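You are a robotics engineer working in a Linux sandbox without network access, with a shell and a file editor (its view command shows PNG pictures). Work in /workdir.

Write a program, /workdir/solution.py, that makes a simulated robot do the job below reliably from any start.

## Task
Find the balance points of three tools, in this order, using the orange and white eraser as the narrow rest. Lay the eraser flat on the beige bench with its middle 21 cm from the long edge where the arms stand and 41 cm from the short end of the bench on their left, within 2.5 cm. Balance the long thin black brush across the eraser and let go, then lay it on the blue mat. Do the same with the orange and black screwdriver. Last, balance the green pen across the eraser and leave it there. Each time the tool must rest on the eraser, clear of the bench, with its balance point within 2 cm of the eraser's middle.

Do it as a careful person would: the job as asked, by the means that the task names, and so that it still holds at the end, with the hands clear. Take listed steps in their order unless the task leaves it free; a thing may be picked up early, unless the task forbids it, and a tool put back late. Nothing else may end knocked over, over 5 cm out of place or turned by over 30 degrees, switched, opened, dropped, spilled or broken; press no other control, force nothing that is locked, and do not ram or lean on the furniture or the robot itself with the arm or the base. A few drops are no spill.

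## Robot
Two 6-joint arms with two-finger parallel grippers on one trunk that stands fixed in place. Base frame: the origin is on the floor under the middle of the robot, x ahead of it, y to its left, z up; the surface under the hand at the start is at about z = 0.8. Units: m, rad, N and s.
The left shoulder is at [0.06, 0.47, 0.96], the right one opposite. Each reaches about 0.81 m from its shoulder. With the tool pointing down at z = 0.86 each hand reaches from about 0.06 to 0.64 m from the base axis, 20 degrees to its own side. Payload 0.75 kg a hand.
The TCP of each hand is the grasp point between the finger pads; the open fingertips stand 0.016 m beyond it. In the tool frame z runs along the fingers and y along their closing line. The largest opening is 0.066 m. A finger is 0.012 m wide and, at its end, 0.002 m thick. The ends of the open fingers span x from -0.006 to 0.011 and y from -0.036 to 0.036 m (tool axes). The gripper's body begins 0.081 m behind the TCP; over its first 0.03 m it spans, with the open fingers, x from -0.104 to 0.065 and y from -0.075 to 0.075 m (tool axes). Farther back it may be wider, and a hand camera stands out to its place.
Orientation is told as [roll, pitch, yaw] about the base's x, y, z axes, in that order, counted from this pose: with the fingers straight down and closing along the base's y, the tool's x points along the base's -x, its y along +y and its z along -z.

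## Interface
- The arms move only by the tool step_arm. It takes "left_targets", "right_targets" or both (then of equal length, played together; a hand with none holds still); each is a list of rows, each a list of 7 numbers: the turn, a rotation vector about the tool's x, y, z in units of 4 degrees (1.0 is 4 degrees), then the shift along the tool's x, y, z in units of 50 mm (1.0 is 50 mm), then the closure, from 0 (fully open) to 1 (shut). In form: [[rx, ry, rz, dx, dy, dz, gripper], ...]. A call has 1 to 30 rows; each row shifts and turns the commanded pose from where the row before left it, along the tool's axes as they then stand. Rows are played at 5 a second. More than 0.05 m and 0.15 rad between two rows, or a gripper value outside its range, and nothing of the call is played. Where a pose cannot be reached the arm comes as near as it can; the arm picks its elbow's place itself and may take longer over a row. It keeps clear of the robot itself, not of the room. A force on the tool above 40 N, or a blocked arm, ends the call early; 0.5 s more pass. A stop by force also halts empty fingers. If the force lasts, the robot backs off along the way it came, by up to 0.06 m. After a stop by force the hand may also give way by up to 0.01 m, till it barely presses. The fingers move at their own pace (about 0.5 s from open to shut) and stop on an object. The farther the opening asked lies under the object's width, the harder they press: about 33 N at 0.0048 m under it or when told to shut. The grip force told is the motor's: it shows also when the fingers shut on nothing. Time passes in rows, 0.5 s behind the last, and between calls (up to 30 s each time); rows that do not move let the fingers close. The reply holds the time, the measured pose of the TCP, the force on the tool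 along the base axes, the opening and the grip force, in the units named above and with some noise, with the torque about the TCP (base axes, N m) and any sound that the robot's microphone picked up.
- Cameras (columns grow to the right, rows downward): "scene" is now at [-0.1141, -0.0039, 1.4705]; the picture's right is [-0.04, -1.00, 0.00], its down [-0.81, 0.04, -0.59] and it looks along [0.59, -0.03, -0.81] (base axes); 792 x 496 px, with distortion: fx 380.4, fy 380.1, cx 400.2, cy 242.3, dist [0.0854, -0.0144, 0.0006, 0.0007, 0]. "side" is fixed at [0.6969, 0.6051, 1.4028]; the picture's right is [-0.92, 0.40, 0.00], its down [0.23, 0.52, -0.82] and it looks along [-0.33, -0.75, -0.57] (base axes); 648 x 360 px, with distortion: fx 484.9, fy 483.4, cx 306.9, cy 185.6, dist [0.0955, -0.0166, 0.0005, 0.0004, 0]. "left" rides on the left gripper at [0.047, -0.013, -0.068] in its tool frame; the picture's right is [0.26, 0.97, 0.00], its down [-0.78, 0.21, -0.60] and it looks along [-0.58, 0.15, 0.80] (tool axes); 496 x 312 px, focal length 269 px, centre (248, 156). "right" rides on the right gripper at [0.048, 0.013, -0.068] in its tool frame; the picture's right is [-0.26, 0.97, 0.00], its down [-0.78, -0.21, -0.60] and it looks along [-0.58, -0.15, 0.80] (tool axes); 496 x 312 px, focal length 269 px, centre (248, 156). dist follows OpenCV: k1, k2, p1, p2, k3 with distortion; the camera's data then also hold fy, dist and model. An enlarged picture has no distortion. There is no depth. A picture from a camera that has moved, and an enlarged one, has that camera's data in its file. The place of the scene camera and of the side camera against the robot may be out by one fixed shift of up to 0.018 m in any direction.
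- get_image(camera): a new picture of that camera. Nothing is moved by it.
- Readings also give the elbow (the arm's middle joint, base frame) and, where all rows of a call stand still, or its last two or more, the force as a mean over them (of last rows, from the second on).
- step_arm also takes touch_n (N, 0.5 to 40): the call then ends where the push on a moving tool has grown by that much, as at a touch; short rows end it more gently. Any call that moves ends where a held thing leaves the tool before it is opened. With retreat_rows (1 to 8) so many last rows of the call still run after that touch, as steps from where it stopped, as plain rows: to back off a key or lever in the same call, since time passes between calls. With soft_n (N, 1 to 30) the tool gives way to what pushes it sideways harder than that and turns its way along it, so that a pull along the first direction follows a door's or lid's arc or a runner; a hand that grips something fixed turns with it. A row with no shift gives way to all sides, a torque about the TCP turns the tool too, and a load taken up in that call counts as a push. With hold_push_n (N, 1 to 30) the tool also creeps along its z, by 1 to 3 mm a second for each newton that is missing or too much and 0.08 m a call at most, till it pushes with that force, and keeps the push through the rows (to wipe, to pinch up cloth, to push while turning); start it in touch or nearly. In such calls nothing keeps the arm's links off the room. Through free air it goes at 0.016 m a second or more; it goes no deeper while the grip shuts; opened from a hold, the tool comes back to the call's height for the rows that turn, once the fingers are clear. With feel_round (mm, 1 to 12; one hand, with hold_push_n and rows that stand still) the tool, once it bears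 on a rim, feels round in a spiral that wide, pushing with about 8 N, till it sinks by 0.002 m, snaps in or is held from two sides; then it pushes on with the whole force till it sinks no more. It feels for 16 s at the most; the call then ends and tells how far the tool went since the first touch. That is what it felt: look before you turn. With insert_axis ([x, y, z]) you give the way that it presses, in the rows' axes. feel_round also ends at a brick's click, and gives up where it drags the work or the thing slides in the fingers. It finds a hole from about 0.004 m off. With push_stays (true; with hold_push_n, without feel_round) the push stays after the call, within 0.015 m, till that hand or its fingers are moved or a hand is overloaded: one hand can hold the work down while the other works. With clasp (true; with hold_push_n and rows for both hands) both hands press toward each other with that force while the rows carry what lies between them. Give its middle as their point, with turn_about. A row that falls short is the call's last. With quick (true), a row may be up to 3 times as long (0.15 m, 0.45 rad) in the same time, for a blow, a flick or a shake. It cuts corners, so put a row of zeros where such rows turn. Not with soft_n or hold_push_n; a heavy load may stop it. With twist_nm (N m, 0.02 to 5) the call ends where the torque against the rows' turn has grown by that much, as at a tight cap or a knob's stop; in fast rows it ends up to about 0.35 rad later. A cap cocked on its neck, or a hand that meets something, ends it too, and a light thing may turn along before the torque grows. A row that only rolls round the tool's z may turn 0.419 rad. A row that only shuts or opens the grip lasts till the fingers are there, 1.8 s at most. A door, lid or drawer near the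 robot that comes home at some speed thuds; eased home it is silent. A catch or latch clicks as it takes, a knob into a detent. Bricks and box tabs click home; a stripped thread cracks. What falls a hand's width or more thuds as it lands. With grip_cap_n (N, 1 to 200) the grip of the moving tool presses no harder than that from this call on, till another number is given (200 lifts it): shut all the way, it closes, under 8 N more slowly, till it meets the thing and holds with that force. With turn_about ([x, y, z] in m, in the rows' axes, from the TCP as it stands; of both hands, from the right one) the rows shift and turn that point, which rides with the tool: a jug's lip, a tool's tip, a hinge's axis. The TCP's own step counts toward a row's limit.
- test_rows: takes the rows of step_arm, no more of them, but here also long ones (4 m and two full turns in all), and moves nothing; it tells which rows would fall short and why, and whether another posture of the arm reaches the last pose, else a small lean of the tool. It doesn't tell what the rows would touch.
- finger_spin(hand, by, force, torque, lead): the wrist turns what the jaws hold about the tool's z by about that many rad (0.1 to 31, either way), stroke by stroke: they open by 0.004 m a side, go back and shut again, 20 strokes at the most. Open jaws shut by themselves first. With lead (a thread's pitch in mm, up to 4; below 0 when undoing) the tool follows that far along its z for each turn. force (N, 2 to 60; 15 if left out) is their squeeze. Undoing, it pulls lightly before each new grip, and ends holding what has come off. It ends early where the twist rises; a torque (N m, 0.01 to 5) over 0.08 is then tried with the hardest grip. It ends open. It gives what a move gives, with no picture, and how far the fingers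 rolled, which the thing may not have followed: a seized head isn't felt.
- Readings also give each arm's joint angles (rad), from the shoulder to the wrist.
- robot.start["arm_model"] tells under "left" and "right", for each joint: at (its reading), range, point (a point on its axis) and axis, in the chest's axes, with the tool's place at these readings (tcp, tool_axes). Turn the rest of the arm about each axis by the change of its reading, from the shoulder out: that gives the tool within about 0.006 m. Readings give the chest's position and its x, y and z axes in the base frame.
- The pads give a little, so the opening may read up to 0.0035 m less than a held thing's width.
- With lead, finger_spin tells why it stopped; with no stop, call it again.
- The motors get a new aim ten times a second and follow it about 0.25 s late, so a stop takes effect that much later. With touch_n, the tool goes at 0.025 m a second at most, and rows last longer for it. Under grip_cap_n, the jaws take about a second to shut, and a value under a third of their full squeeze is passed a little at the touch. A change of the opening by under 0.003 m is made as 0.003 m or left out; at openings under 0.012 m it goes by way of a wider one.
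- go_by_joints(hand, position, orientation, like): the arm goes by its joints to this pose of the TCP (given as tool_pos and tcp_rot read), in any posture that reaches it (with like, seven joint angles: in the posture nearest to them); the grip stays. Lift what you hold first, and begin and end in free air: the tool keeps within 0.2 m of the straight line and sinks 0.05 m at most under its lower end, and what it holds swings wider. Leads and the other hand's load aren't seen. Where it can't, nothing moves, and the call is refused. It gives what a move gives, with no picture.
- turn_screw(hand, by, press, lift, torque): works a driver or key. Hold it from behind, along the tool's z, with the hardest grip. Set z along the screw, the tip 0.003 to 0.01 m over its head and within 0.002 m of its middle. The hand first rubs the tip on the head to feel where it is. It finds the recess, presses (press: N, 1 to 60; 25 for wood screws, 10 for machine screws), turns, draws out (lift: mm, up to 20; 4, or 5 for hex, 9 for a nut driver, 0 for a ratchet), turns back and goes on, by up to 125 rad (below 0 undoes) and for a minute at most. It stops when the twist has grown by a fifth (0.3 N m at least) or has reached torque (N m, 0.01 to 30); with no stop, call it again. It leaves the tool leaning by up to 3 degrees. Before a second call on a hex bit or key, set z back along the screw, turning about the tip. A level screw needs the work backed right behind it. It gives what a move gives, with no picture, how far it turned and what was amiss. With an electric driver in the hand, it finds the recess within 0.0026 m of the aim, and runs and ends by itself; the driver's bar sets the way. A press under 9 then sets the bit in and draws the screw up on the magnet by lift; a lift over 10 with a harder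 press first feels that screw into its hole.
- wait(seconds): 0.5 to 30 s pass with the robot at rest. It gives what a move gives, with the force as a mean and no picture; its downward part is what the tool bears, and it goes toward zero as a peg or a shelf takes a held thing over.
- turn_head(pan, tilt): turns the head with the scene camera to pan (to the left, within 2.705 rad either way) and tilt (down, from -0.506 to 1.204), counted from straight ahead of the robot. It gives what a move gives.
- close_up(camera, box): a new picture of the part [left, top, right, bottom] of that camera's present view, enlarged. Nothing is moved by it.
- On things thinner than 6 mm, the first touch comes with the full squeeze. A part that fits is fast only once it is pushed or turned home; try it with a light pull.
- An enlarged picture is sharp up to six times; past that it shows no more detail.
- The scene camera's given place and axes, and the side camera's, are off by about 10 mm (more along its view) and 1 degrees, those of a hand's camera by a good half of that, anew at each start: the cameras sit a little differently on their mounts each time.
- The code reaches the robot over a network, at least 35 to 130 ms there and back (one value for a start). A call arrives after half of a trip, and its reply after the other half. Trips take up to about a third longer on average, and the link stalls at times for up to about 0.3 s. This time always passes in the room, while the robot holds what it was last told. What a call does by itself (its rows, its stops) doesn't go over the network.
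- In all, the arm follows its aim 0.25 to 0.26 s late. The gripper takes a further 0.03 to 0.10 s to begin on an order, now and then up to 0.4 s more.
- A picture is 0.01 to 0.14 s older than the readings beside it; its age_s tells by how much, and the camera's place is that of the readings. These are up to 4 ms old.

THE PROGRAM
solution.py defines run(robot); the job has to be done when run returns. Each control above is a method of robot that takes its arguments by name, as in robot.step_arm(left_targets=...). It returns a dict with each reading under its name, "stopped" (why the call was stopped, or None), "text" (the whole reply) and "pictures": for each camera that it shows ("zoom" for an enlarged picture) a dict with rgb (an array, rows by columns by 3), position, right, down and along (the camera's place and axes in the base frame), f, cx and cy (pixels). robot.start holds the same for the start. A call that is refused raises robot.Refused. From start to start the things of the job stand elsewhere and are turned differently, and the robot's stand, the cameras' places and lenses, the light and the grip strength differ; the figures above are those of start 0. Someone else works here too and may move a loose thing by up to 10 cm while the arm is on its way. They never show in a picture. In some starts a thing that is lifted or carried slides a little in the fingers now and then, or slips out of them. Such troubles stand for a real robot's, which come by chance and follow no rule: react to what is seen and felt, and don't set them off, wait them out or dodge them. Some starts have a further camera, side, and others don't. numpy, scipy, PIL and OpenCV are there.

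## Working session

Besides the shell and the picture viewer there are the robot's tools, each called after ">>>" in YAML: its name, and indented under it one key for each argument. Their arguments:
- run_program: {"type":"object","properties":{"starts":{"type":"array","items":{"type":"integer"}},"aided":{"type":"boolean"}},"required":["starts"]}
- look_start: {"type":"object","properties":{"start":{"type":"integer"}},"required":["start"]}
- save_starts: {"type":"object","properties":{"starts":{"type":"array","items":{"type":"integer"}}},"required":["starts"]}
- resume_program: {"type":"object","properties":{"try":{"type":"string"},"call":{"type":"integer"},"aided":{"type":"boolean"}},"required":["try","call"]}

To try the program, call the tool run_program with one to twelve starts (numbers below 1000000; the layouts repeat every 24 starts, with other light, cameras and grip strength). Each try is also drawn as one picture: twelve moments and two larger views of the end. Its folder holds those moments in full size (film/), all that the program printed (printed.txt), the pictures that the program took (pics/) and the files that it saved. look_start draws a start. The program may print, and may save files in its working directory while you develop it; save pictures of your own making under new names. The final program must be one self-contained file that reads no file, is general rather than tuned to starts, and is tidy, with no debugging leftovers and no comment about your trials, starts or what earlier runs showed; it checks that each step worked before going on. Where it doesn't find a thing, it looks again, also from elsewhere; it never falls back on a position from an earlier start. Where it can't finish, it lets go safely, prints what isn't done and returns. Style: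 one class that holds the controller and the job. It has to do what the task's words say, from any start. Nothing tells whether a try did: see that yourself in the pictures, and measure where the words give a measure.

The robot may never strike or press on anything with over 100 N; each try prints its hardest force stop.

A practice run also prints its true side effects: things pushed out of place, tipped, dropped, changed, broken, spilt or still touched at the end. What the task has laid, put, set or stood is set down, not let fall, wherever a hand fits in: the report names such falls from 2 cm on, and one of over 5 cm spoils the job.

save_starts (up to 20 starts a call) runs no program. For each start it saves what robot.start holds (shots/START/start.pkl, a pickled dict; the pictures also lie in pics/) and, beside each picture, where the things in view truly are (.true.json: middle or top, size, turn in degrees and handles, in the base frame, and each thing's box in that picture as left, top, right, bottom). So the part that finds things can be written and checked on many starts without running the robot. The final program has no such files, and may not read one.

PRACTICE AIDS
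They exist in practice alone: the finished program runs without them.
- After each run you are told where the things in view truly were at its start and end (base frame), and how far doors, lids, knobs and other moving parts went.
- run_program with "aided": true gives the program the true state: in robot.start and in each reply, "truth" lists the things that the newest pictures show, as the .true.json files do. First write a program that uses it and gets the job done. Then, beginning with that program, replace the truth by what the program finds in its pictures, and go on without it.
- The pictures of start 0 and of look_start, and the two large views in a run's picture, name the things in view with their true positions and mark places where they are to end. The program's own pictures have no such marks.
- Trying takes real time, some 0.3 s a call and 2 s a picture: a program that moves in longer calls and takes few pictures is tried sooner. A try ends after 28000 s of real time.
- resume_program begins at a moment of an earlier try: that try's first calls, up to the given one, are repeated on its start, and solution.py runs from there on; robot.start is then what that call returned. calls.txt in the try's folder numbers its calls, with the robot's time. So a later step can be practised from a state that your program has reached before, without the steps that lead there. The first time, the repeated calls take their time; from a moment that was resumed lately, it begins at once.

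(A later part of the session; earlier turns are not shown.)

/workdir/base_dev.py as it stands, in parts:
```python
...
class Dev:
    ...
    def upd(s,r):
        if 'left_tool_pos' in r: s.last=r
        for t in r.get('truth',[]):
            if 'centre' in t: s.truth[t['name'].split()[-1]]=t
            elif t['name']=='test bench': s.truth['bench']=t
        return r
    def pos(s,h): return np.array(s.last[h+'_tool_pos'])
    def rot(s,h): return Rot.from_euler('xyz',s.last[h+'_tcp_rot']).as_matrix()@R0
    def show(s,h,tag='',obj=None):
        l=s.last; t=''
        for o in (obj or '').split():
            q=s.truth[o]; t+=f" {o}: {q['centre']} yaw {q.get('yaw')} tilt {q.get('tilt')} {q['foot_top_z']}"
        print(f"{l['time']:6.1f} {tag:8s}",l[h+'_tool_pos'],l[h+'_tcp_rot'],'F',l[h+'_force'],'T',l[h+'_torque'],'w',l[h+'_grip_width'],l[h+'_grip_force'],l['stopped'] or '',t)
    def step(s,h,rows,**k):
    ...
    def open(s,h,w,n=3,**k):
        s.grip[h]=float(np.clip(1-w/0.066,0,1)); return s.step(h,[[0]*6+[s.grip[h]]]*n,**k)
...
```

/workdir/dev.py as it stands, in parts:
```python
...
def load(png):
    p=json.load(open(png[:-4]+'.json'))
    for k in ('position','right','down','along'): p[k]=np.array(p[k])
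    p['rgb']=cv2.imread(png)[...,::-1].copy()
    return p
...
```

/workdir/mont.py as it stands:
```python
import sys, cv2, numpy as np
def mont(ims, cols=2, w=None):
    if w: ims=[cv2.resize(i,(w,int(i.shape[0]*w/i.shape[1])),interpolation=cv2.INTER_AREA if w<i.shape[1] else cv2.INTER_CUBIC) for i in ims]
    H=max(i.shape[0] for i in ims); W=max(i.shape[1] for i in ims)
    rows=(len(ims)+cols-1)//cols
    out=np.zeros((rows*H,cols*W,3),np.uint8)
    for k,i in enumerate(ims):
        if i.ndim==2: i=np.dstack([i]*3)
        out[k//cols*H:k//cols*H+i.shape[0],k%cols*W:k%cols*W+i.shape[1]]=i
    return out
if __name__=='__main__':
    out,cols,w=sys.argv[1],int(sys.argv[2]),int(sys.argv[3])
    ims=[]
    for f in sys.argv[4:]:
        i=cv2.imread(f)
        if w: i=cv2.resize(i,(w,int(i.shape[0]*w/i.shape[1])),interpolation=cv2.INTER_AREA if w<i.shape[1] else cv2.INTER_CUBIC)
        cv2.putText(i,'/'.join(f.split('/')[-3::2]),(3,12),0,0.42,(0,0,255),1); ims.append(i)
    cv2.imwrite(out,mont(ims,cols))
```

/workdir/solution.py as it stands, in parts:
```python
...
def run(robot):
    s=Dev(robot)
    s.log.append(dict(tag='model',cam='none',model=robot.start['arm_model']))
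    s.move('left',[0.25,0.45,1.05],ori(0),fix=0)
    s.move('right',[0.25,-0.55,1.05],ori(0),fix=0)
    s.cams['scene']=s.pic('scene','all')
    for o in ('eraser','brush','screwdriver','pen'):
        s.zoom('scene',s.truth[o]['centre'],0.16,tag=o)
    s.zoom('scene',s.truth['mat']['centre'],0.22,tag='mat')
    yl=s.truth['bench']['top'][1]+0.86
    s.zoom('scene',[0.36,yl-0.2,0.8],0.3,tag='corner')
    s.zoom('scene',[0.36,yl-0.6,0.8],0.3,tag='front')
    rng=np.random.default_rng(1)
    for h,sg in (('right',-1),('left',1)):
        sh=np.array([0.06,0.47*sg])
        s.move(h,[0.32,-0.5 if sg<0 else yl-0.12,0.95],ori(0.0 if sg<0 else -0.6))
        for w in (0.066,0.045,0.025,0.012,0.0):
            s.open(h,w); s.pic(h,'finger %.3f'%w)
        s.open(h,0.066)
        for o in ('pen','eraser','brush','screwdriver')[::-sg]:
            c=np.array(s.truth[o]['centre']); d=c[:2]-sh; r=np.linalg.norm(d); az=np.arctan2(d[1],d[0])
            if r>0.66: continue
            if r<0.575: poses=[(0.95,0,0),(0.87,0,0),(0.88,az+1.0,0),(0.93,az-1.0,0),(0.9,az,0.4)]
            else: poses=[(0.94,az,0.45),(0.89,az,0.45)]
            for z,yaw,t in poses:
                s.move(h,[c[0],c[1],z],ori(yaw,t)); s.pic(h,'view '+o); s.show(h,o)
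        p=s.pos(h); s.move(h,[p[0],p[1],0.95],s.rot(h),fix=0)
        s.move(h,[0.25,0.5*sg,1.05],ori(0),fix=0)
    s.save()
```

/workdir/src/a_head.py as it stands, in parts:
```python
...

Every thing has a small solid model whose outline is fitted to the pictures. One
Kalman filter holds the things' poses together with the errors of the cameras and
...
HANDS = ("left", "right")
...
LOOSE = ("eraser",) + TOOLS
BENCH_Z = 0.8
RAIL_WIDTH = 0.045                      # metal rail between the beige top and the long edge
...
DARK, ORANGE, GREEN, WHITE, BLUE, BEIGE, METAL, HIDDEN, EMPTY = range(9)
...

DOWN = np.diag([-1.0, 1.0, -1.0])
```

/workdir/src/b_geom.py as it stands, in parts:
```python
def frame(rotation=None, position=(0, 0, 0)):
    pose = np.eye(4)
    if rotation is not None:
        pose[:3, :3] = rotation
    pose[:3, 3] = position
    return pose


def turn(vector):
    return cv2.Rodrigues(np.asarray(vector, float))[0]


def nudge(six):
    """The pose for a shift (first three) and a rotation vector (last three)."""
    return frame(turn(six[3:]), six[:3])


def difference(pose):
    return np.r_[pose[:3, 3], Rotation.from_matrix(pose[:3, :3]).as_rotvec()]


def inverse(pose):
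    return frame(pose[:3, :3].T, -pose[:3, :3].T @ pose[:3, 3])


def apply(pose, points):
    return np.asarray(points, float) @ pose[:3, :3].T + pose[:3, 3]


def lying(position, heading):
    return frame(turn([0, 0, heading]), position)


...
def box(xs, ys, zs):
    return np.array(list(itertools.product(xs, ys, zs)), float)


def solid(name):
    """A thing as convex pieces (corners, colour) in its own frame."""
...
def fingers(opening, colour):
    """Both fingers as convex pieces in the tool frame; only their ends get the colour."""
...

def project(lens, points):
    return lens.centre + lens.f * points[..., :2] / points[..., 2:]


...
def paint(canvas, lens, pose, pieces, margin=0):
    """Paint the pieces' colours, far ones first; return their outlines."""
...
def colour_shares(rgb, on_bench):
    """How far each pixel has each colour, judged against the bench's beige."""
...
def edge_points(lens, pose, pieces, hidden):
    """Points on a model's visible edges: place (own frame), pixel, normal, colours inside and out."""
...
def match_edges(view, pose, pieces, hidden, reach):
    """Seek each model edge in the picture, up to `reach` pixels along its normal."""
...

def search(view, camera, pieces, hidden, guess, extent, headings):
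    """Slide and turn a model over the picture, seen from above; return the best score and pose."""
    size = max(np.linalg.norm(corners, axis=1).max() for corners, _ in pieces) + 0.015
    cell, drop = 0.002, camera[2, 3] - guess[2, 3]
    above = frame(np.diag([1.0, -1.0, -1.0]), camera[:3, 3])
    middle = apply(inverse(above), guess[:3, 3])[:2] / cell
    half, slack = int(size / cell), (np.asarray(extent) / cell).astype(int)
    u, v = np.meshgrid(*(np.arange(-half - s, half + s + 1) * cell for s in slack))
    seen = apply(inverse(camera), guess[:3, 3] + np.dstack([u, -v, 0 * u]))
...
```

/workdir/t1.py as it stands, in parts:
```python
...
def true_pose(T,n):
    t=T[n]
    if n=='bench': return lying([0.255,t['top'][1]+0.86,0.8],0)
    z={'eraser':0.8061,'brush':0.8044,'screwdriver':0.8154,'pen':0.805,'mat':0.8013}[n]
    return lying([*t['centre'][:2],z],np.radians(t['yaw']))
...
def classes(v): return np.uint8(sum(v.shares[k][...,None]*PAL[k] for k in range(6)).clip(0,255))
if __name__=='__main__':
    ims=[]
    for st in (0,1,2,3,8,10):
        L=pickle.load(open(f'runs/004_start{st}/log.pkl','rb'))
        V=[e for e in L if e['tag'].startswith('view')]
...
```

View /workdir/pics/a.png

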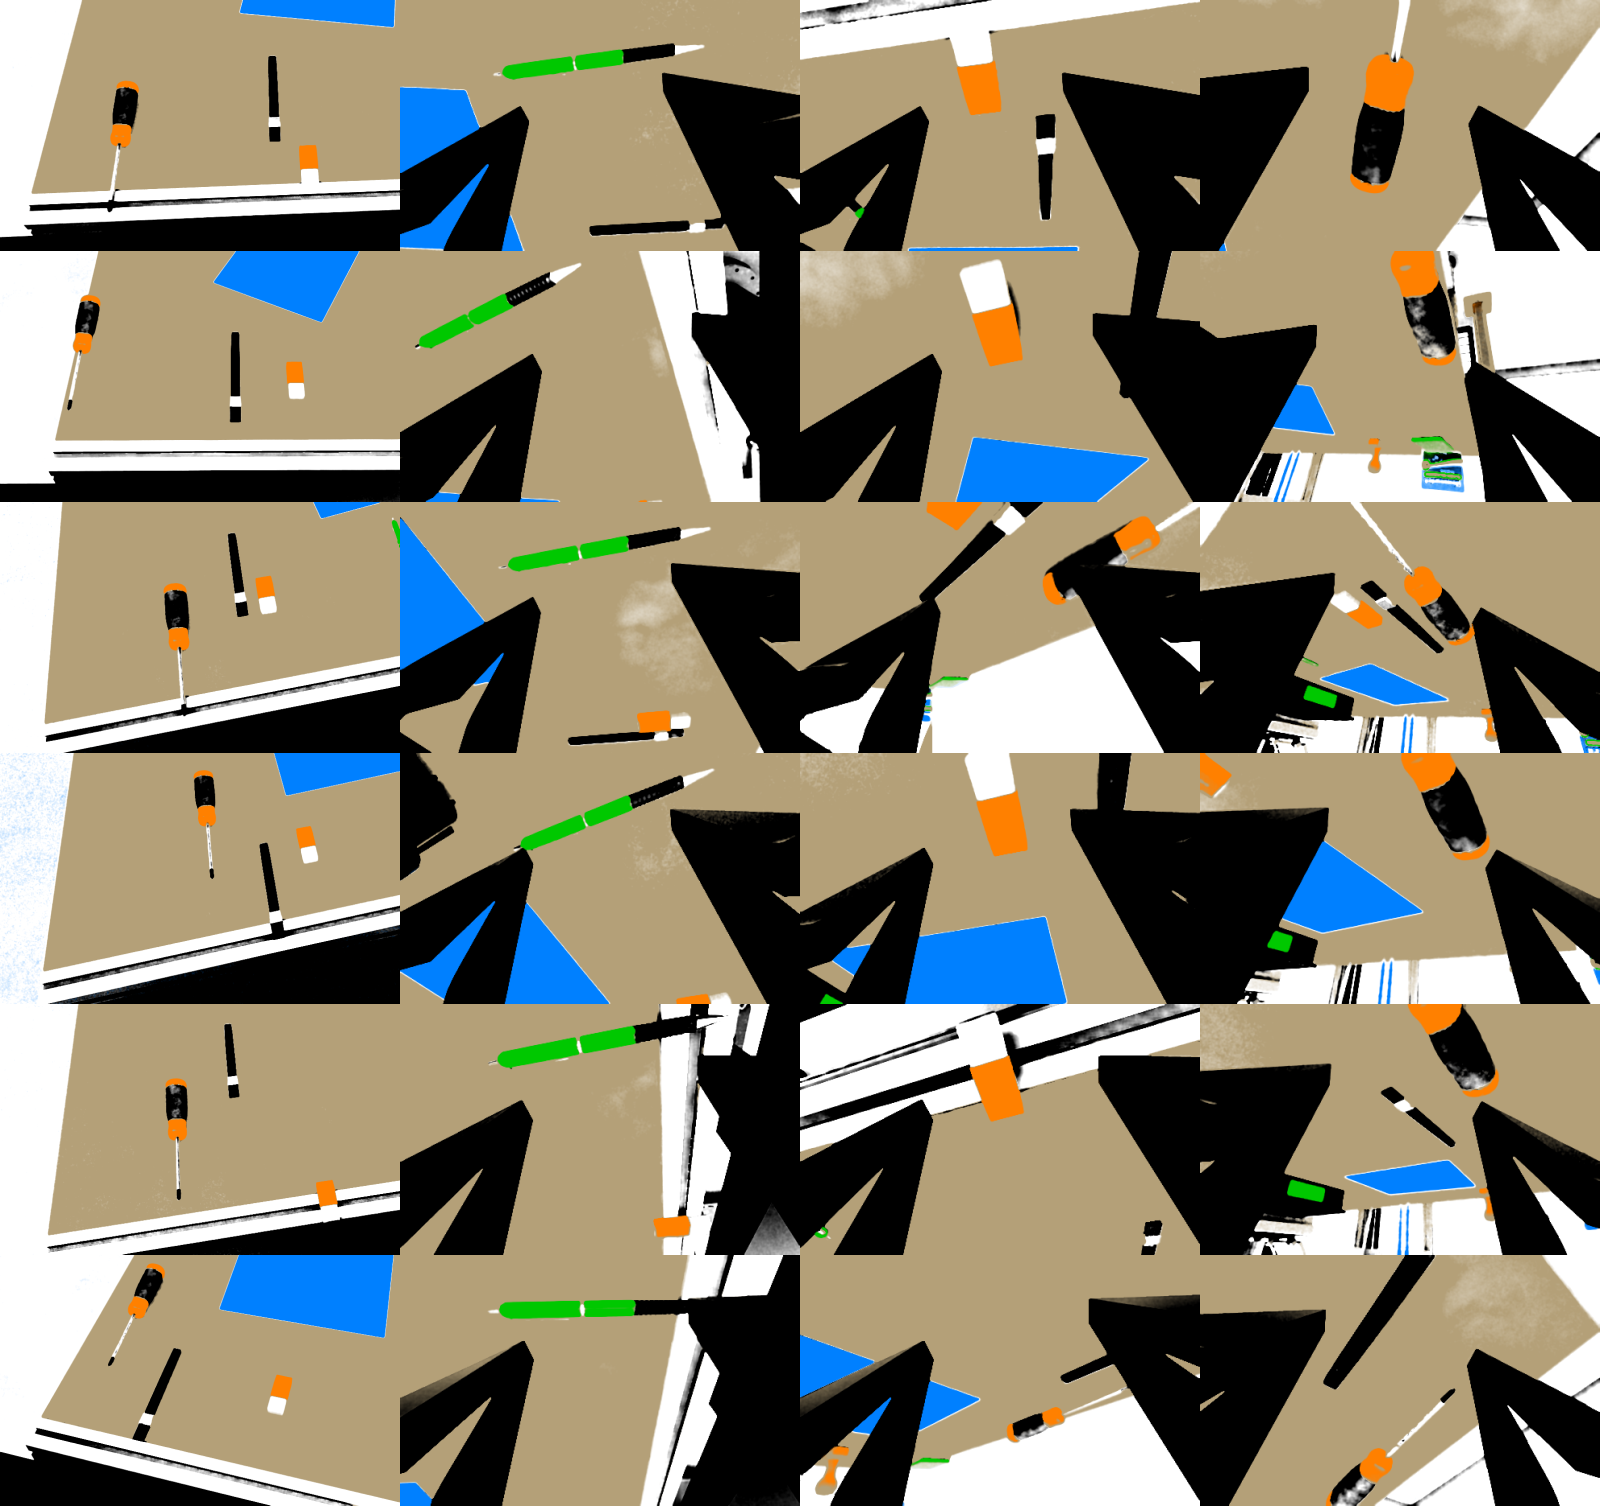

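```bash
cd /workdir && cat > src/c_est.py <<'EOF'
class BalanceJob:
    """The controller and the job."""

    def __init__(self, robot):
        self.robot = robot
        self.reading = robot.start
        self.solids = {name: solid(name) for name in THINGS}
        self.mounts = {hand: inverse(self.read_pose(hand)) @ camera_frame(robot.start["pictures"][hand])
                       for hand in HANDS}
        keys = ["scene", "flaw", *THINGS, *itertools.product(HANDS, ("joints", "slack", "mount"))]
        self.blocks = {key: slice(6 * i, 6 * i + 6) for i, key in enumerate(keys)}
        self.state = np.zeros(6 * len(keys))
        self.spread = np.zeros((len(self.state),) * 2)
        self.anchors = {}
        self.holder = {}
        self.forget("scene", SCENE_ERROR)
        for hand in HANDS:
            self.forget((hand, "joints"), JOINT_ERROR)
            self.forget((hand, "slack"), SLACK_ERROR)
            self.forget((hand, "mount"), MOUNT_ERROR)

    # ---------------------------------------------------------------- where things are

    def forget(self, key, errors):
        block = self.blocks[key]
        self.state[block] = 0
        self.spread[block, :] = self.spread[:, block] = 0
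        self.spread[block, block] = np.diag(np.square(errors))

    def loosen(self, key, errors):
        block = self.blocks[key]
        self.spread[block, block] += np.diag(np.square(errors))

    def assume(self, name, pose, errors, hand=None):
        """Take a thing to be at this pose, lying free or riding in a hand."""
        self.holder[name] = hand
        self.anchors[name] = inverse(self.tool_pose(hand)) @ pose if hand else pose
        self.forget(name, errors)

    def take_reading(self, reply):
        """Keep a reply's readings; an arm's slack changes the more, the farther it has moved."""
        for hand in HANDS:
            travel = np.abs(np.subtract(reply[hand + "_joint angles"], self.reading[hand + "_joint angles"]))
            kept = np.exp(-np.maximum(travel - 0.003, 0).sum() / 0.5)
            block = self.blocks[hand, "slack"]
            self.state[block] *= kept
            self.spread[block, :] *= kept
            self.spread[:, block] *= kept
            self.loosen((hand, "slack"), SLACK_ERROR * np.sqrt(1 - kept ** 2))
        self.reading = reply

    def opening(self, hand):
        return self.reading[hand + "_grip_width"]

    def read_pose(self, hand):
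        rotation = Rotation.from_euler("xyz", self.reading[hand + "_tcp_rot"]).as_matrix()
        return frame(rotation @ DOWN, self.reading[hand + "_tool_pos"])

    def chain(self, hand, angles):
        model, pose = self.robot.start["arm_model"][hand], np.eye(4)
        for joint, angle in zip(JOINTS, angles):
            rotation = turn(np.multiply(model["axis"][joint], angle - model["at"][joint]))
            pose = pose @ frame(rotation, (np.eye(3) - rotation) @ model["point"][joint])
        return frame(None, self.robot.start["chest position"]) @ pose

    def tool_pose(self, hand, state=None):
        """Where the tool truly is: the reading, corrected for the joints' offsets and slack."""
        state = self.state if state is None else state
        angles = np.take(self.reading[hand + "_joint angles"], JOINTS)
        pose = (self.chain(hand, angles + state[self.blocks[hand, "joints"]])
                @ inverse(self.chain(hand, angles)) @ self.read_pose(hand))
        slack = state[self.blocks[hand, "slack"]]
        return frame(turn(slack[3:]) @ pose[:3, :3], pose[:3, 3] + slack[:3])

    def pose(self, name, state=None):
        state = self.state if state is None else state
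        if name in HANDS:
            return self.tool_pose(name, state)
        pose = self.anchors[name] @ nudge(state[self.blocks[name]])
        return self.tool_pose(self.holder[name], state) @ pose if self.holder[name] else pose

    def camera_pose(self, view, state=None):
        state = self.state if state is None else state
        if view.camera in HANDS:
            mount = self.mounts[view.camera] @ nudge(state[self.blocks[view.camera, "mount"]])
            return self.tool_pose(view.camera, state) @ mount
        return view.told @ nudge(state[self.blocks["scene"]])

    def pieces(self, name):
        return fingers(self.opening(name), DARK) if name in HANDS else self.solids[name]

    def make_view(self, camera, picture):
        rgb = np.float32(picture["rgb"])
        lens = SimpleNamespace(f=picture["f"], centre=np.array([picture["cx"], picture["cy"]]) - 0.5)
        view = SimpleNamespace(camera=camera, rgb=rgb, lens=lens, told=camera_frame(picture))
        on_bench = np.zeros(rgb.shape[:2], np.uint8)
        bench = self.pose("bench") if "bench" in self.anchors else lying((0.3, 0.2, BENCH_Z), 0)
        paint(on_bench, lens, inverse(self.camera_pose(view)) @ bench, self.solids["bench"])
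        view.shares = colour_shares(rgb, on_bench > 0)
        return view

    def cover(self, view, names, margin):
        """The pixels that these hands and things take up."""
        canvas = np.full(view.rgb.shape[:2], EMPTY, np.uint8)
        to_camera = inverse(self.camera_pose(view))
        for name in names:
            pieces = self.pieces(name) + (HAND_BODY if name in HANDS and name != view.camera else [])
            paint(canvas, view.lens, to_camera @ self.pose(name), pieces, margin)
        return canvas != EMPTY

    def hidden(self, view, name):
        """The pixels where something else is in front of a thing."""
        if name in HANDS:
            return self.cover(view, [], 0)
        height = self.pose(name)[2, 3] if name in self.anchors else BENCH_Z
        higher = [other for other in LOOSE
                  if other != name and other in self.anchors and self.pose(other)[2, 3] > height]
        return self.cover(view, [*HANDS, *higher], 3)

    def fit(self, view, name, hidden, seed=None, reaches=(10, 6, 4, 3)):
        """Fit a model's edges to the picture by an iterated Kalman update, without keeping it."""
        self.forget("flaw", FLAW_ERROR)
        arms = {view.camera, name, self.holder.get(name)}
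        active = np.r_[tuple(block for key, block in self.blocks.items()
                             if key in (view.camera, name, "flaw") or key[0] in arms)]

        def relative(state):
            flaw = nudge(state[self.blocks["flaw"]])
            return inverse(self.camera_pose(view, state)) @ self.pose(name, state) @ flaw

        state, unit = self.state, 1e-5 * np.eye(len(self.state))
        link = np.zeros((6, len(state)))
        pose = relative(state) if seed is None else inverse(self.camera_pose(view)) @ seed
        for reach in reaches:
            edges = match_edges(view, pose, self.pieces(name), hidden, reach)
            if len(edges.points) < 12:
                return None
            misses, _, noise = edge_errors(view.lens, pose, edges)
            for _ in range(2):
                weights = min(1, 30 / len(misses)) / (noise ** 2 + (3 * misses / reach) ** 2)
                pose = relative(state)
                for i in active:
                    link[:, i] = difference(inverse(pose) @ relative(state + unit[i])) / 1e-5
                misses, slopes, _ = edge_errors(view.lens, pose, edges)
                weighted = slopes.T * weights - np.outer(slopes.T @ weights, weights) / (weights.sum() + 10)
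                information = weighted @ slopes
                prior = link @ self.spread @ link.T
                gain = self.spread @ link.T @ np.linalg.inv(np.eye(6) + information @ prior)
                state = self.state + gain @ (weighted @ misses + information @ link @ (state - self.state))
                pose = relative(state)
                misses, _, noise = edge_errors(view.lens, pose, edges)
        change = link @ (state - self.state)
        spread = self.spread - gain @ information @ link @ self.spread
        matched = int((np.abs(misses) < 2.5 * noise).sum())
        return SimpleNamespace(state=state, spread=(spread + spread.T) / 2, matched=matched,
                               share=matched / edges.sought, surprise=change @ np.linalg.solve(prior, change),
                               edges=edges, pose=pose, misses=misses)  #DEV

    def keep(self, fit):
        self.state, self.spread = fit.state, fit.spread

EOF
python3 - <<'EOF'
s=open('/workdir/src/a_head.py').read()
s=s.replace('''BENCH_Z = 0.8''','''THINGS = ("bench", "mat") + LOOSE
BENCH_Z = 0.8''')
s=s.replace('''DOWN = np.diag([-1.0, 1.0, -1.0])
''','''DOWN = np.diag([-1.0, 1.0, -1.0])
JOINTS = (0, 1, 3, 4, 5, 6)             # the readings' third joint is a fixed one

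# Standard errors: three of place (m) and three of turn (rad), or one for each joint (rad).
SCENE_ERROR = np.array([0.015, 0.015, 0.02, 0.02, 0.02, 0.02])
MOUNT_ERROR = np.array([0.004, 0.004, 0.006, 0.01, 0.01, 0.01])
JOINT_ERROR = np.array([0.012, 0.012, 0.012, 0.04, 0.04, 0.08])
SLACK_ERROR = np.array([0.0015, 0.0015, 0.0015, 0.008, 0.008, 0.008])
FLAW_ERROR = np.array([0.0003, 0.0002, 0.0002, 0.002, 0.002, 0.002])
LYING_ERROR = np.array([0.02, 0.02, 0.0003, 0.02, 0.004, 0.15])
FLAT_ERROR = np.array([0.03, 0.03, 0.0003, 0.001, 0.001, 0.1])
''')
open('/workdir/src/a_head.py','w').write(s)
s=open('/workdir/src/b_geom.py').read()
s=s.replace('''def difference(pose):
    return np.r_[pose[:3, 3], Rotation.from_matrix(pose[:3, :3]).as_rotvec()]
''','''def difference(pose):
    return np.r_[pose[:3, 3], Rotation.from_matrix(pose[:3, :3]).as_rotvec()]


def camera_frame(picture):
    axes = np.array([picture["right"], picture["down"], picture["along"]]).T
    return frame(Rotation.from_matrix(axes).as_matrix(), picture["position"])
''')
s=s.replace('''def project(lens''','''HAND_BODY = [(box((-0.025, 0.025), (-0.077, 0.077), (-0.12, -0.06)), HIDDEN),
             (box((0.0, 0.068), (-0.028, 0.028), (-0.11, -0.055)), HIDDEN),
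             (box((-0.106, 0.0), (-0.03, 0.03), (-0.15, -0.081)), HIDDEN),
             (box((-0.04, 0.04), (-0.04, 0.04), (-0.24, -0.11)), HIDDEN)]


def project(lens''',1)
s=s.replace('''def search(view''','''def edge_errors(lens, pose, edges):
    """How far each matched edge is missed, how that changes with the pose, and its noise (pixels)."""
    seen = apply(pose, edges.points)
    misses = ((edges.pixels - project(lens, seen)) * edges.normals).sum(axis=1)
    scale = lens.f / np.maximum(seen[:, 2], 0.005)
    depthwise = -(edges.normals * seen[:, :2]).sum(axis=1) * scale / lens.f
    slope = (np.c_[edges.normals, depthwise] * scale[:, None]) @ pose[:3, :3]
    return misses, np.c_[slope, np.cross(edges.points, slope)], np.hypot(0.5, 0.0003 * scale)


def search(view''')
open('/workdir/src/b_geom.py','w').write(s)
EOF
cat src/a_head.py src/b_geom.py src/c_est.py > vis.py
cat > t2.py <<'EOF'
from vis import *
import vis
import pickle,time,sys
from mont import mont
from t1 import true_pose
np.set_printoptions(precision=1,suppress=True,linewidth=200)
U=np.r_[[1000]*3,[57.3]*3]
def draw(J,v,fits):
    im=cv2.resize(np.uint8(v.rgb[...,::-1]),None,fx=2,fy=2,interpolation=cv2.INTER_CUBIC)
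    for n,f,hid in fits:
        _,px,_,_,_=edge_points(v.lens,f.pose,J.pieces(n),hid)
        for p in px: cv2.circle(im,tuple(np.int32((p*2+.5)*16)),16,(0,0,255),-1,cv2.LINE_AA,4)
        for p in f.edges.pixels: cv2.circle(im,tuple(np.int32((p*2+.5)*16)),16,(255,255,0),-1,cv2.LINE_AA,4)
    c,_=cv2.findContours(np.uint8(J.cover(v,HANDS,0)),cv2.RETR_LIST,cv2.CHAIN_APPROX_NONE)
    cv2.drawContours(im,[k*2 for k in c],-1,(255,0,255),1)
    return im
def go(st,verbose=True):
    L=pickle.load(open(f'runs/004_start{st}/log.pkl','rb'))
    start=pickle.load(open(f'shots/{st}/start.pkl','rb'))
    J=BalanceJob(SimpleNamespace(start=start)); ims=[]; rec=[]; T0={}
    for e in L:
        if e['tag'] in('model','all'): continue
        J.take_reading(e['last']); v=J.make_view(e['cam'],e['pic']); fits=[]
        for n in THINGS:
            tp=true_pose(e['truth'],n)
            if n not in T0 or np.abs(T0[n]-tp).max()>0.003:
                J.assume(n,tp,[.0004,.0004,.0002,.02 if n in LOOSE else 0,.002 if n in LOOSE else 0,.005 if n=='mat' or n in T0 else .001]); T0[n]=tp
        names=list(THINGS)
        if e['tag'].startswith('finger'): names=[e['cam']]
        s=''
        for n in names[::-1]:
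            hid=J.hidden(v,n); cam=J.camera_pose(v)
            k=len(edge_points(v.lens,inverse(cam)@J.pose(n),J.pieces(n),hid)[0])
            if k<40: continue
            c=[J.fit(v,n,hid,None,(40,20,10,5,3) if n in HANDS else (10,6,4,3))]
            if n in LOOSE:
                sc,seed=search(v,cam,J.pieces(n),hid,J.pose(n),(0.05,0.05),np.radians(np.arange(-12,13,3)))
                if sc>0.3: c.append(J.fit(v,n,hid,seed))
            c=[f for f in c if f]
            if not c: s+=f' {n[:5]}: none/{k}'; continue
            f=max(c,key=lambda f:f.matched)
            ok=f.share>0.5 and f.matched>30 and f.surprise<50
            s+=f' {n[:5]}: {f.matched}/{f.edges.sought} m{f.surprise:.0f}'+('' if ok else ' REJ')
            fits.append((n,f,hid))
            if ok: J.keep(f); rec.append(dict(view=len(ims),name=n,edges=f.edges,pose=f.pose,lens=v.lens,cam=e['cam'],last=e['last'],told=v.told,true=None if n in HANDS else T0[n]))
        h=e['cam']
        if verbose: print(len(ims),e['tag'][:10],h,s, '' if h=='scene' else J.state[J.blocks[h,'slack']]*U)
        ims.append(draw(J,v,fits))
    print(st,'scene',J.state[J.blocks['scene']]*U)
    for h in HANDS: print(st,h,'joints',J.state[J.blocks[h,'joints']]*57.3,'mount',J.state[J.blocks[h,'mount']]*U)
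    pickle.dump(rec,open(f'pics/rec{st}.pkl','wb'))
    return ims
if __name__=='__main__':
    t=time.time(); ims=go(int(sys.argv[1])); print(time.time()-t)
    cv2.imwrite('pics/a.png',mont([ims[int(i)] for i in sys.argv[2:]],2,992))
EOF
python3 t2.py 0 2 5 7 9 14 18 22 35
```

```text
0 eraser scene  brush: 132/132 m1 erase: 121/151 m1 bench: 89/90 m4 
1 brush scene  brush: 268/269 m1 erase: 64/64 m0 
2 screwdrive scene  screw: 182/402 m11 REJ bench: 144/145 m1 
3 pen scene  pen: 180/205 m11 mat: 40/46 m7 
4 mat scene  pen: 58/61 m3 mat: 180/182 m8 
5 corner scene  screw: 131/241 m7 brush: 142/144 m0 erase: 70/89 m1 mat: 46/47 m1 bench: 132/133 m1 
6 front scene  pen: 94/106 m0 brush: 120/122 m0 erase: 72/92 m0 mat: 40/40 m1 bench: 86/92 m0 
7 finger 0.0 right  right: 76/132 m6 [0. 0. 0. 0. 0. 0.]
8 finger 0.0 right  right: 77/120 m2 [0. 0. 0. 0. 0. 0.]
9 finger 0.0 right  right: 64/92 m6 [ 0.  0.  0.  0. -0.  0.]
10 finger 0.0 right  right: 56/71 m3 [-0.  0.  0. -0. -0.  0.]
11 finger 0.0 right  right: 39/40 m2 [-0.  0. -0. -0. -0. -0.]
12 view pen right  pen: 86/92 m2 [-0.1  0.   0.1  0.  -0.   0.1]
13 view pen right  pen: 134/143 m1 mat: 23/25 m1 REJ [-0.2  0.7 -0.1  0.   0.   0.1]
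14 view pen right  pen: 168/179 m6 brush: 91/94 m19 [ 0.6 -0.3  1.1 -0.9 -0.8 -0.1]
15 view pen right  pen: 101/108 m4 [-0.8  1.4 -0.7  0.3  0.2  0.2]
16 view pen right  pen: 61/66 m4 mat: 50/50 m1 [ 0.5 -1.7  0.7 -0.4  0.  -0.2]
17 view erase right  brush: 101/103 m11 erase: 69/71 m0 mat: 49/51 m5 [-0.   3.4  0.7  0.5  1.  -0.2]
18 view erase right  brush: 113/118 m3 erase: 92/120 m1 bench: 51/51 m2 [-0.4  2.9  0.1  0.3  0.8 -0.2]
19 view erase right  brush: 103/107 m4 erase: 96/127 m0 [ 0.7  0.6  1.3  0.1 -0.4  0.3]
20 view erase right  brush: 102/105 m4 erase: 75/76 m0 [-0.6  2.2  0.   0.3  0.4 -0.1]
21 view erase right  screw: 70/108 m3 brush: 118/122 m4 [ 0.1  0.6  0.8 -0.3  0.1 -0.1]
22 view brush right  pen: 52/69 m2 brush: 94/94 m1 mat: 45/46 m2 [ 1.3  0.5 -0.4  0.3  0.6 -0.2]
23 view brush right  brush: 153/157 m1 [ 0.7  0.8 -0.7  0.2  0.3 -0.1]
24 view brush right  screw: 53/103 m3 brush: 203/206 m9 [ 2.8  0.3 -0.4 -0.4  0.3  0.2]
25 view brush right  pen: 36/47 m1 brush: 104/104 m0 mat: 50/51 m3 [ 1.   1.  -0.4  0.2  0.4 -0.2]
26 view brush right  brush: 67/67 m1 [ 0.2 -0.8  0.6 -0.2 -0.1 -0. ]
27 finger 0.0 left  left: 120/176 m9 [-0.  0. -0. -0.  0.  0.]
28 finger 0.0 left  left: 109/170 m4 [-0. -0. -0. -0.  0. -0.]
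29 finger 0.0 left  left: 79/147 m6 [ 0. -0. -0.  0.  0.  0.]
30 finger 0.0 left  left: 63/117 m7 [-0.  0. -0. -0.  0.  0.]
31 finger 0.0 left  left: 43/57 m4 [-0.  0. -0. -0. -0.  0.]
32 view screw left  screw: 106/212 m1 REJ [-0.  0. -0. -0. -0.  0.]
33 view screw left  screw: 142/258 m3 [ 0.8 -0.   0.2 -0.   0.3 -0. ]
34 view screw left  screw: 144/254 m2 [ 1.2 -0.2  0.2 -0.   0.5 -0.1]
35 view screw left  screw: 173/248 m15 brush: 74/78 m16 erase: 37/56 m20 [ 0.4 -1.  -0.4  0.8 -0.8  0.1]
36 view screw left  screw: 118/197 m6 brush: 56/56 m2 mat: 35/44 m5 [-1.2  0.5 -0.2  0.7  0.1  0.5]
37 view brush left  pen: 30/52 m1 REJ mat: 64/65 m9 [ 0.7  0.7  2.   0.8  0.  -0. ]
38 view brush left  pen: 40/56 m0 brush: 88/88 m1 mat: 51/54 m3 [-0.1  0.7  2.2  0.9 -0.1 -0. ]
39 view erase left  pen: 52/63 m0 bench: none/44 [-0.2  0.6  0.6  0.5  0.   0.1]
40 view erase left  pen: 48/67 m0 erase: 46/46 m2 bench: 14/49 m0 REJ [ 1.1  0.5  0.6  0.3  0.  -0.1]
0 scene [20.1  4.9 12.2  0.1 -0.4  0.2]
0 left joints [ 0.8  0.4 -1.2 -2.5  1.8 -0.8] mount [ 4.1 -6.7 11.9 -1.7 -0.7 -0. ]
0 right joints [ 1.2 -0.1 -0.5 -1.6 -0.4 -4.9] mount [ 1.8 -4.8 -5.2 -1.1  0.8  0.1]
8.833494424819946
```

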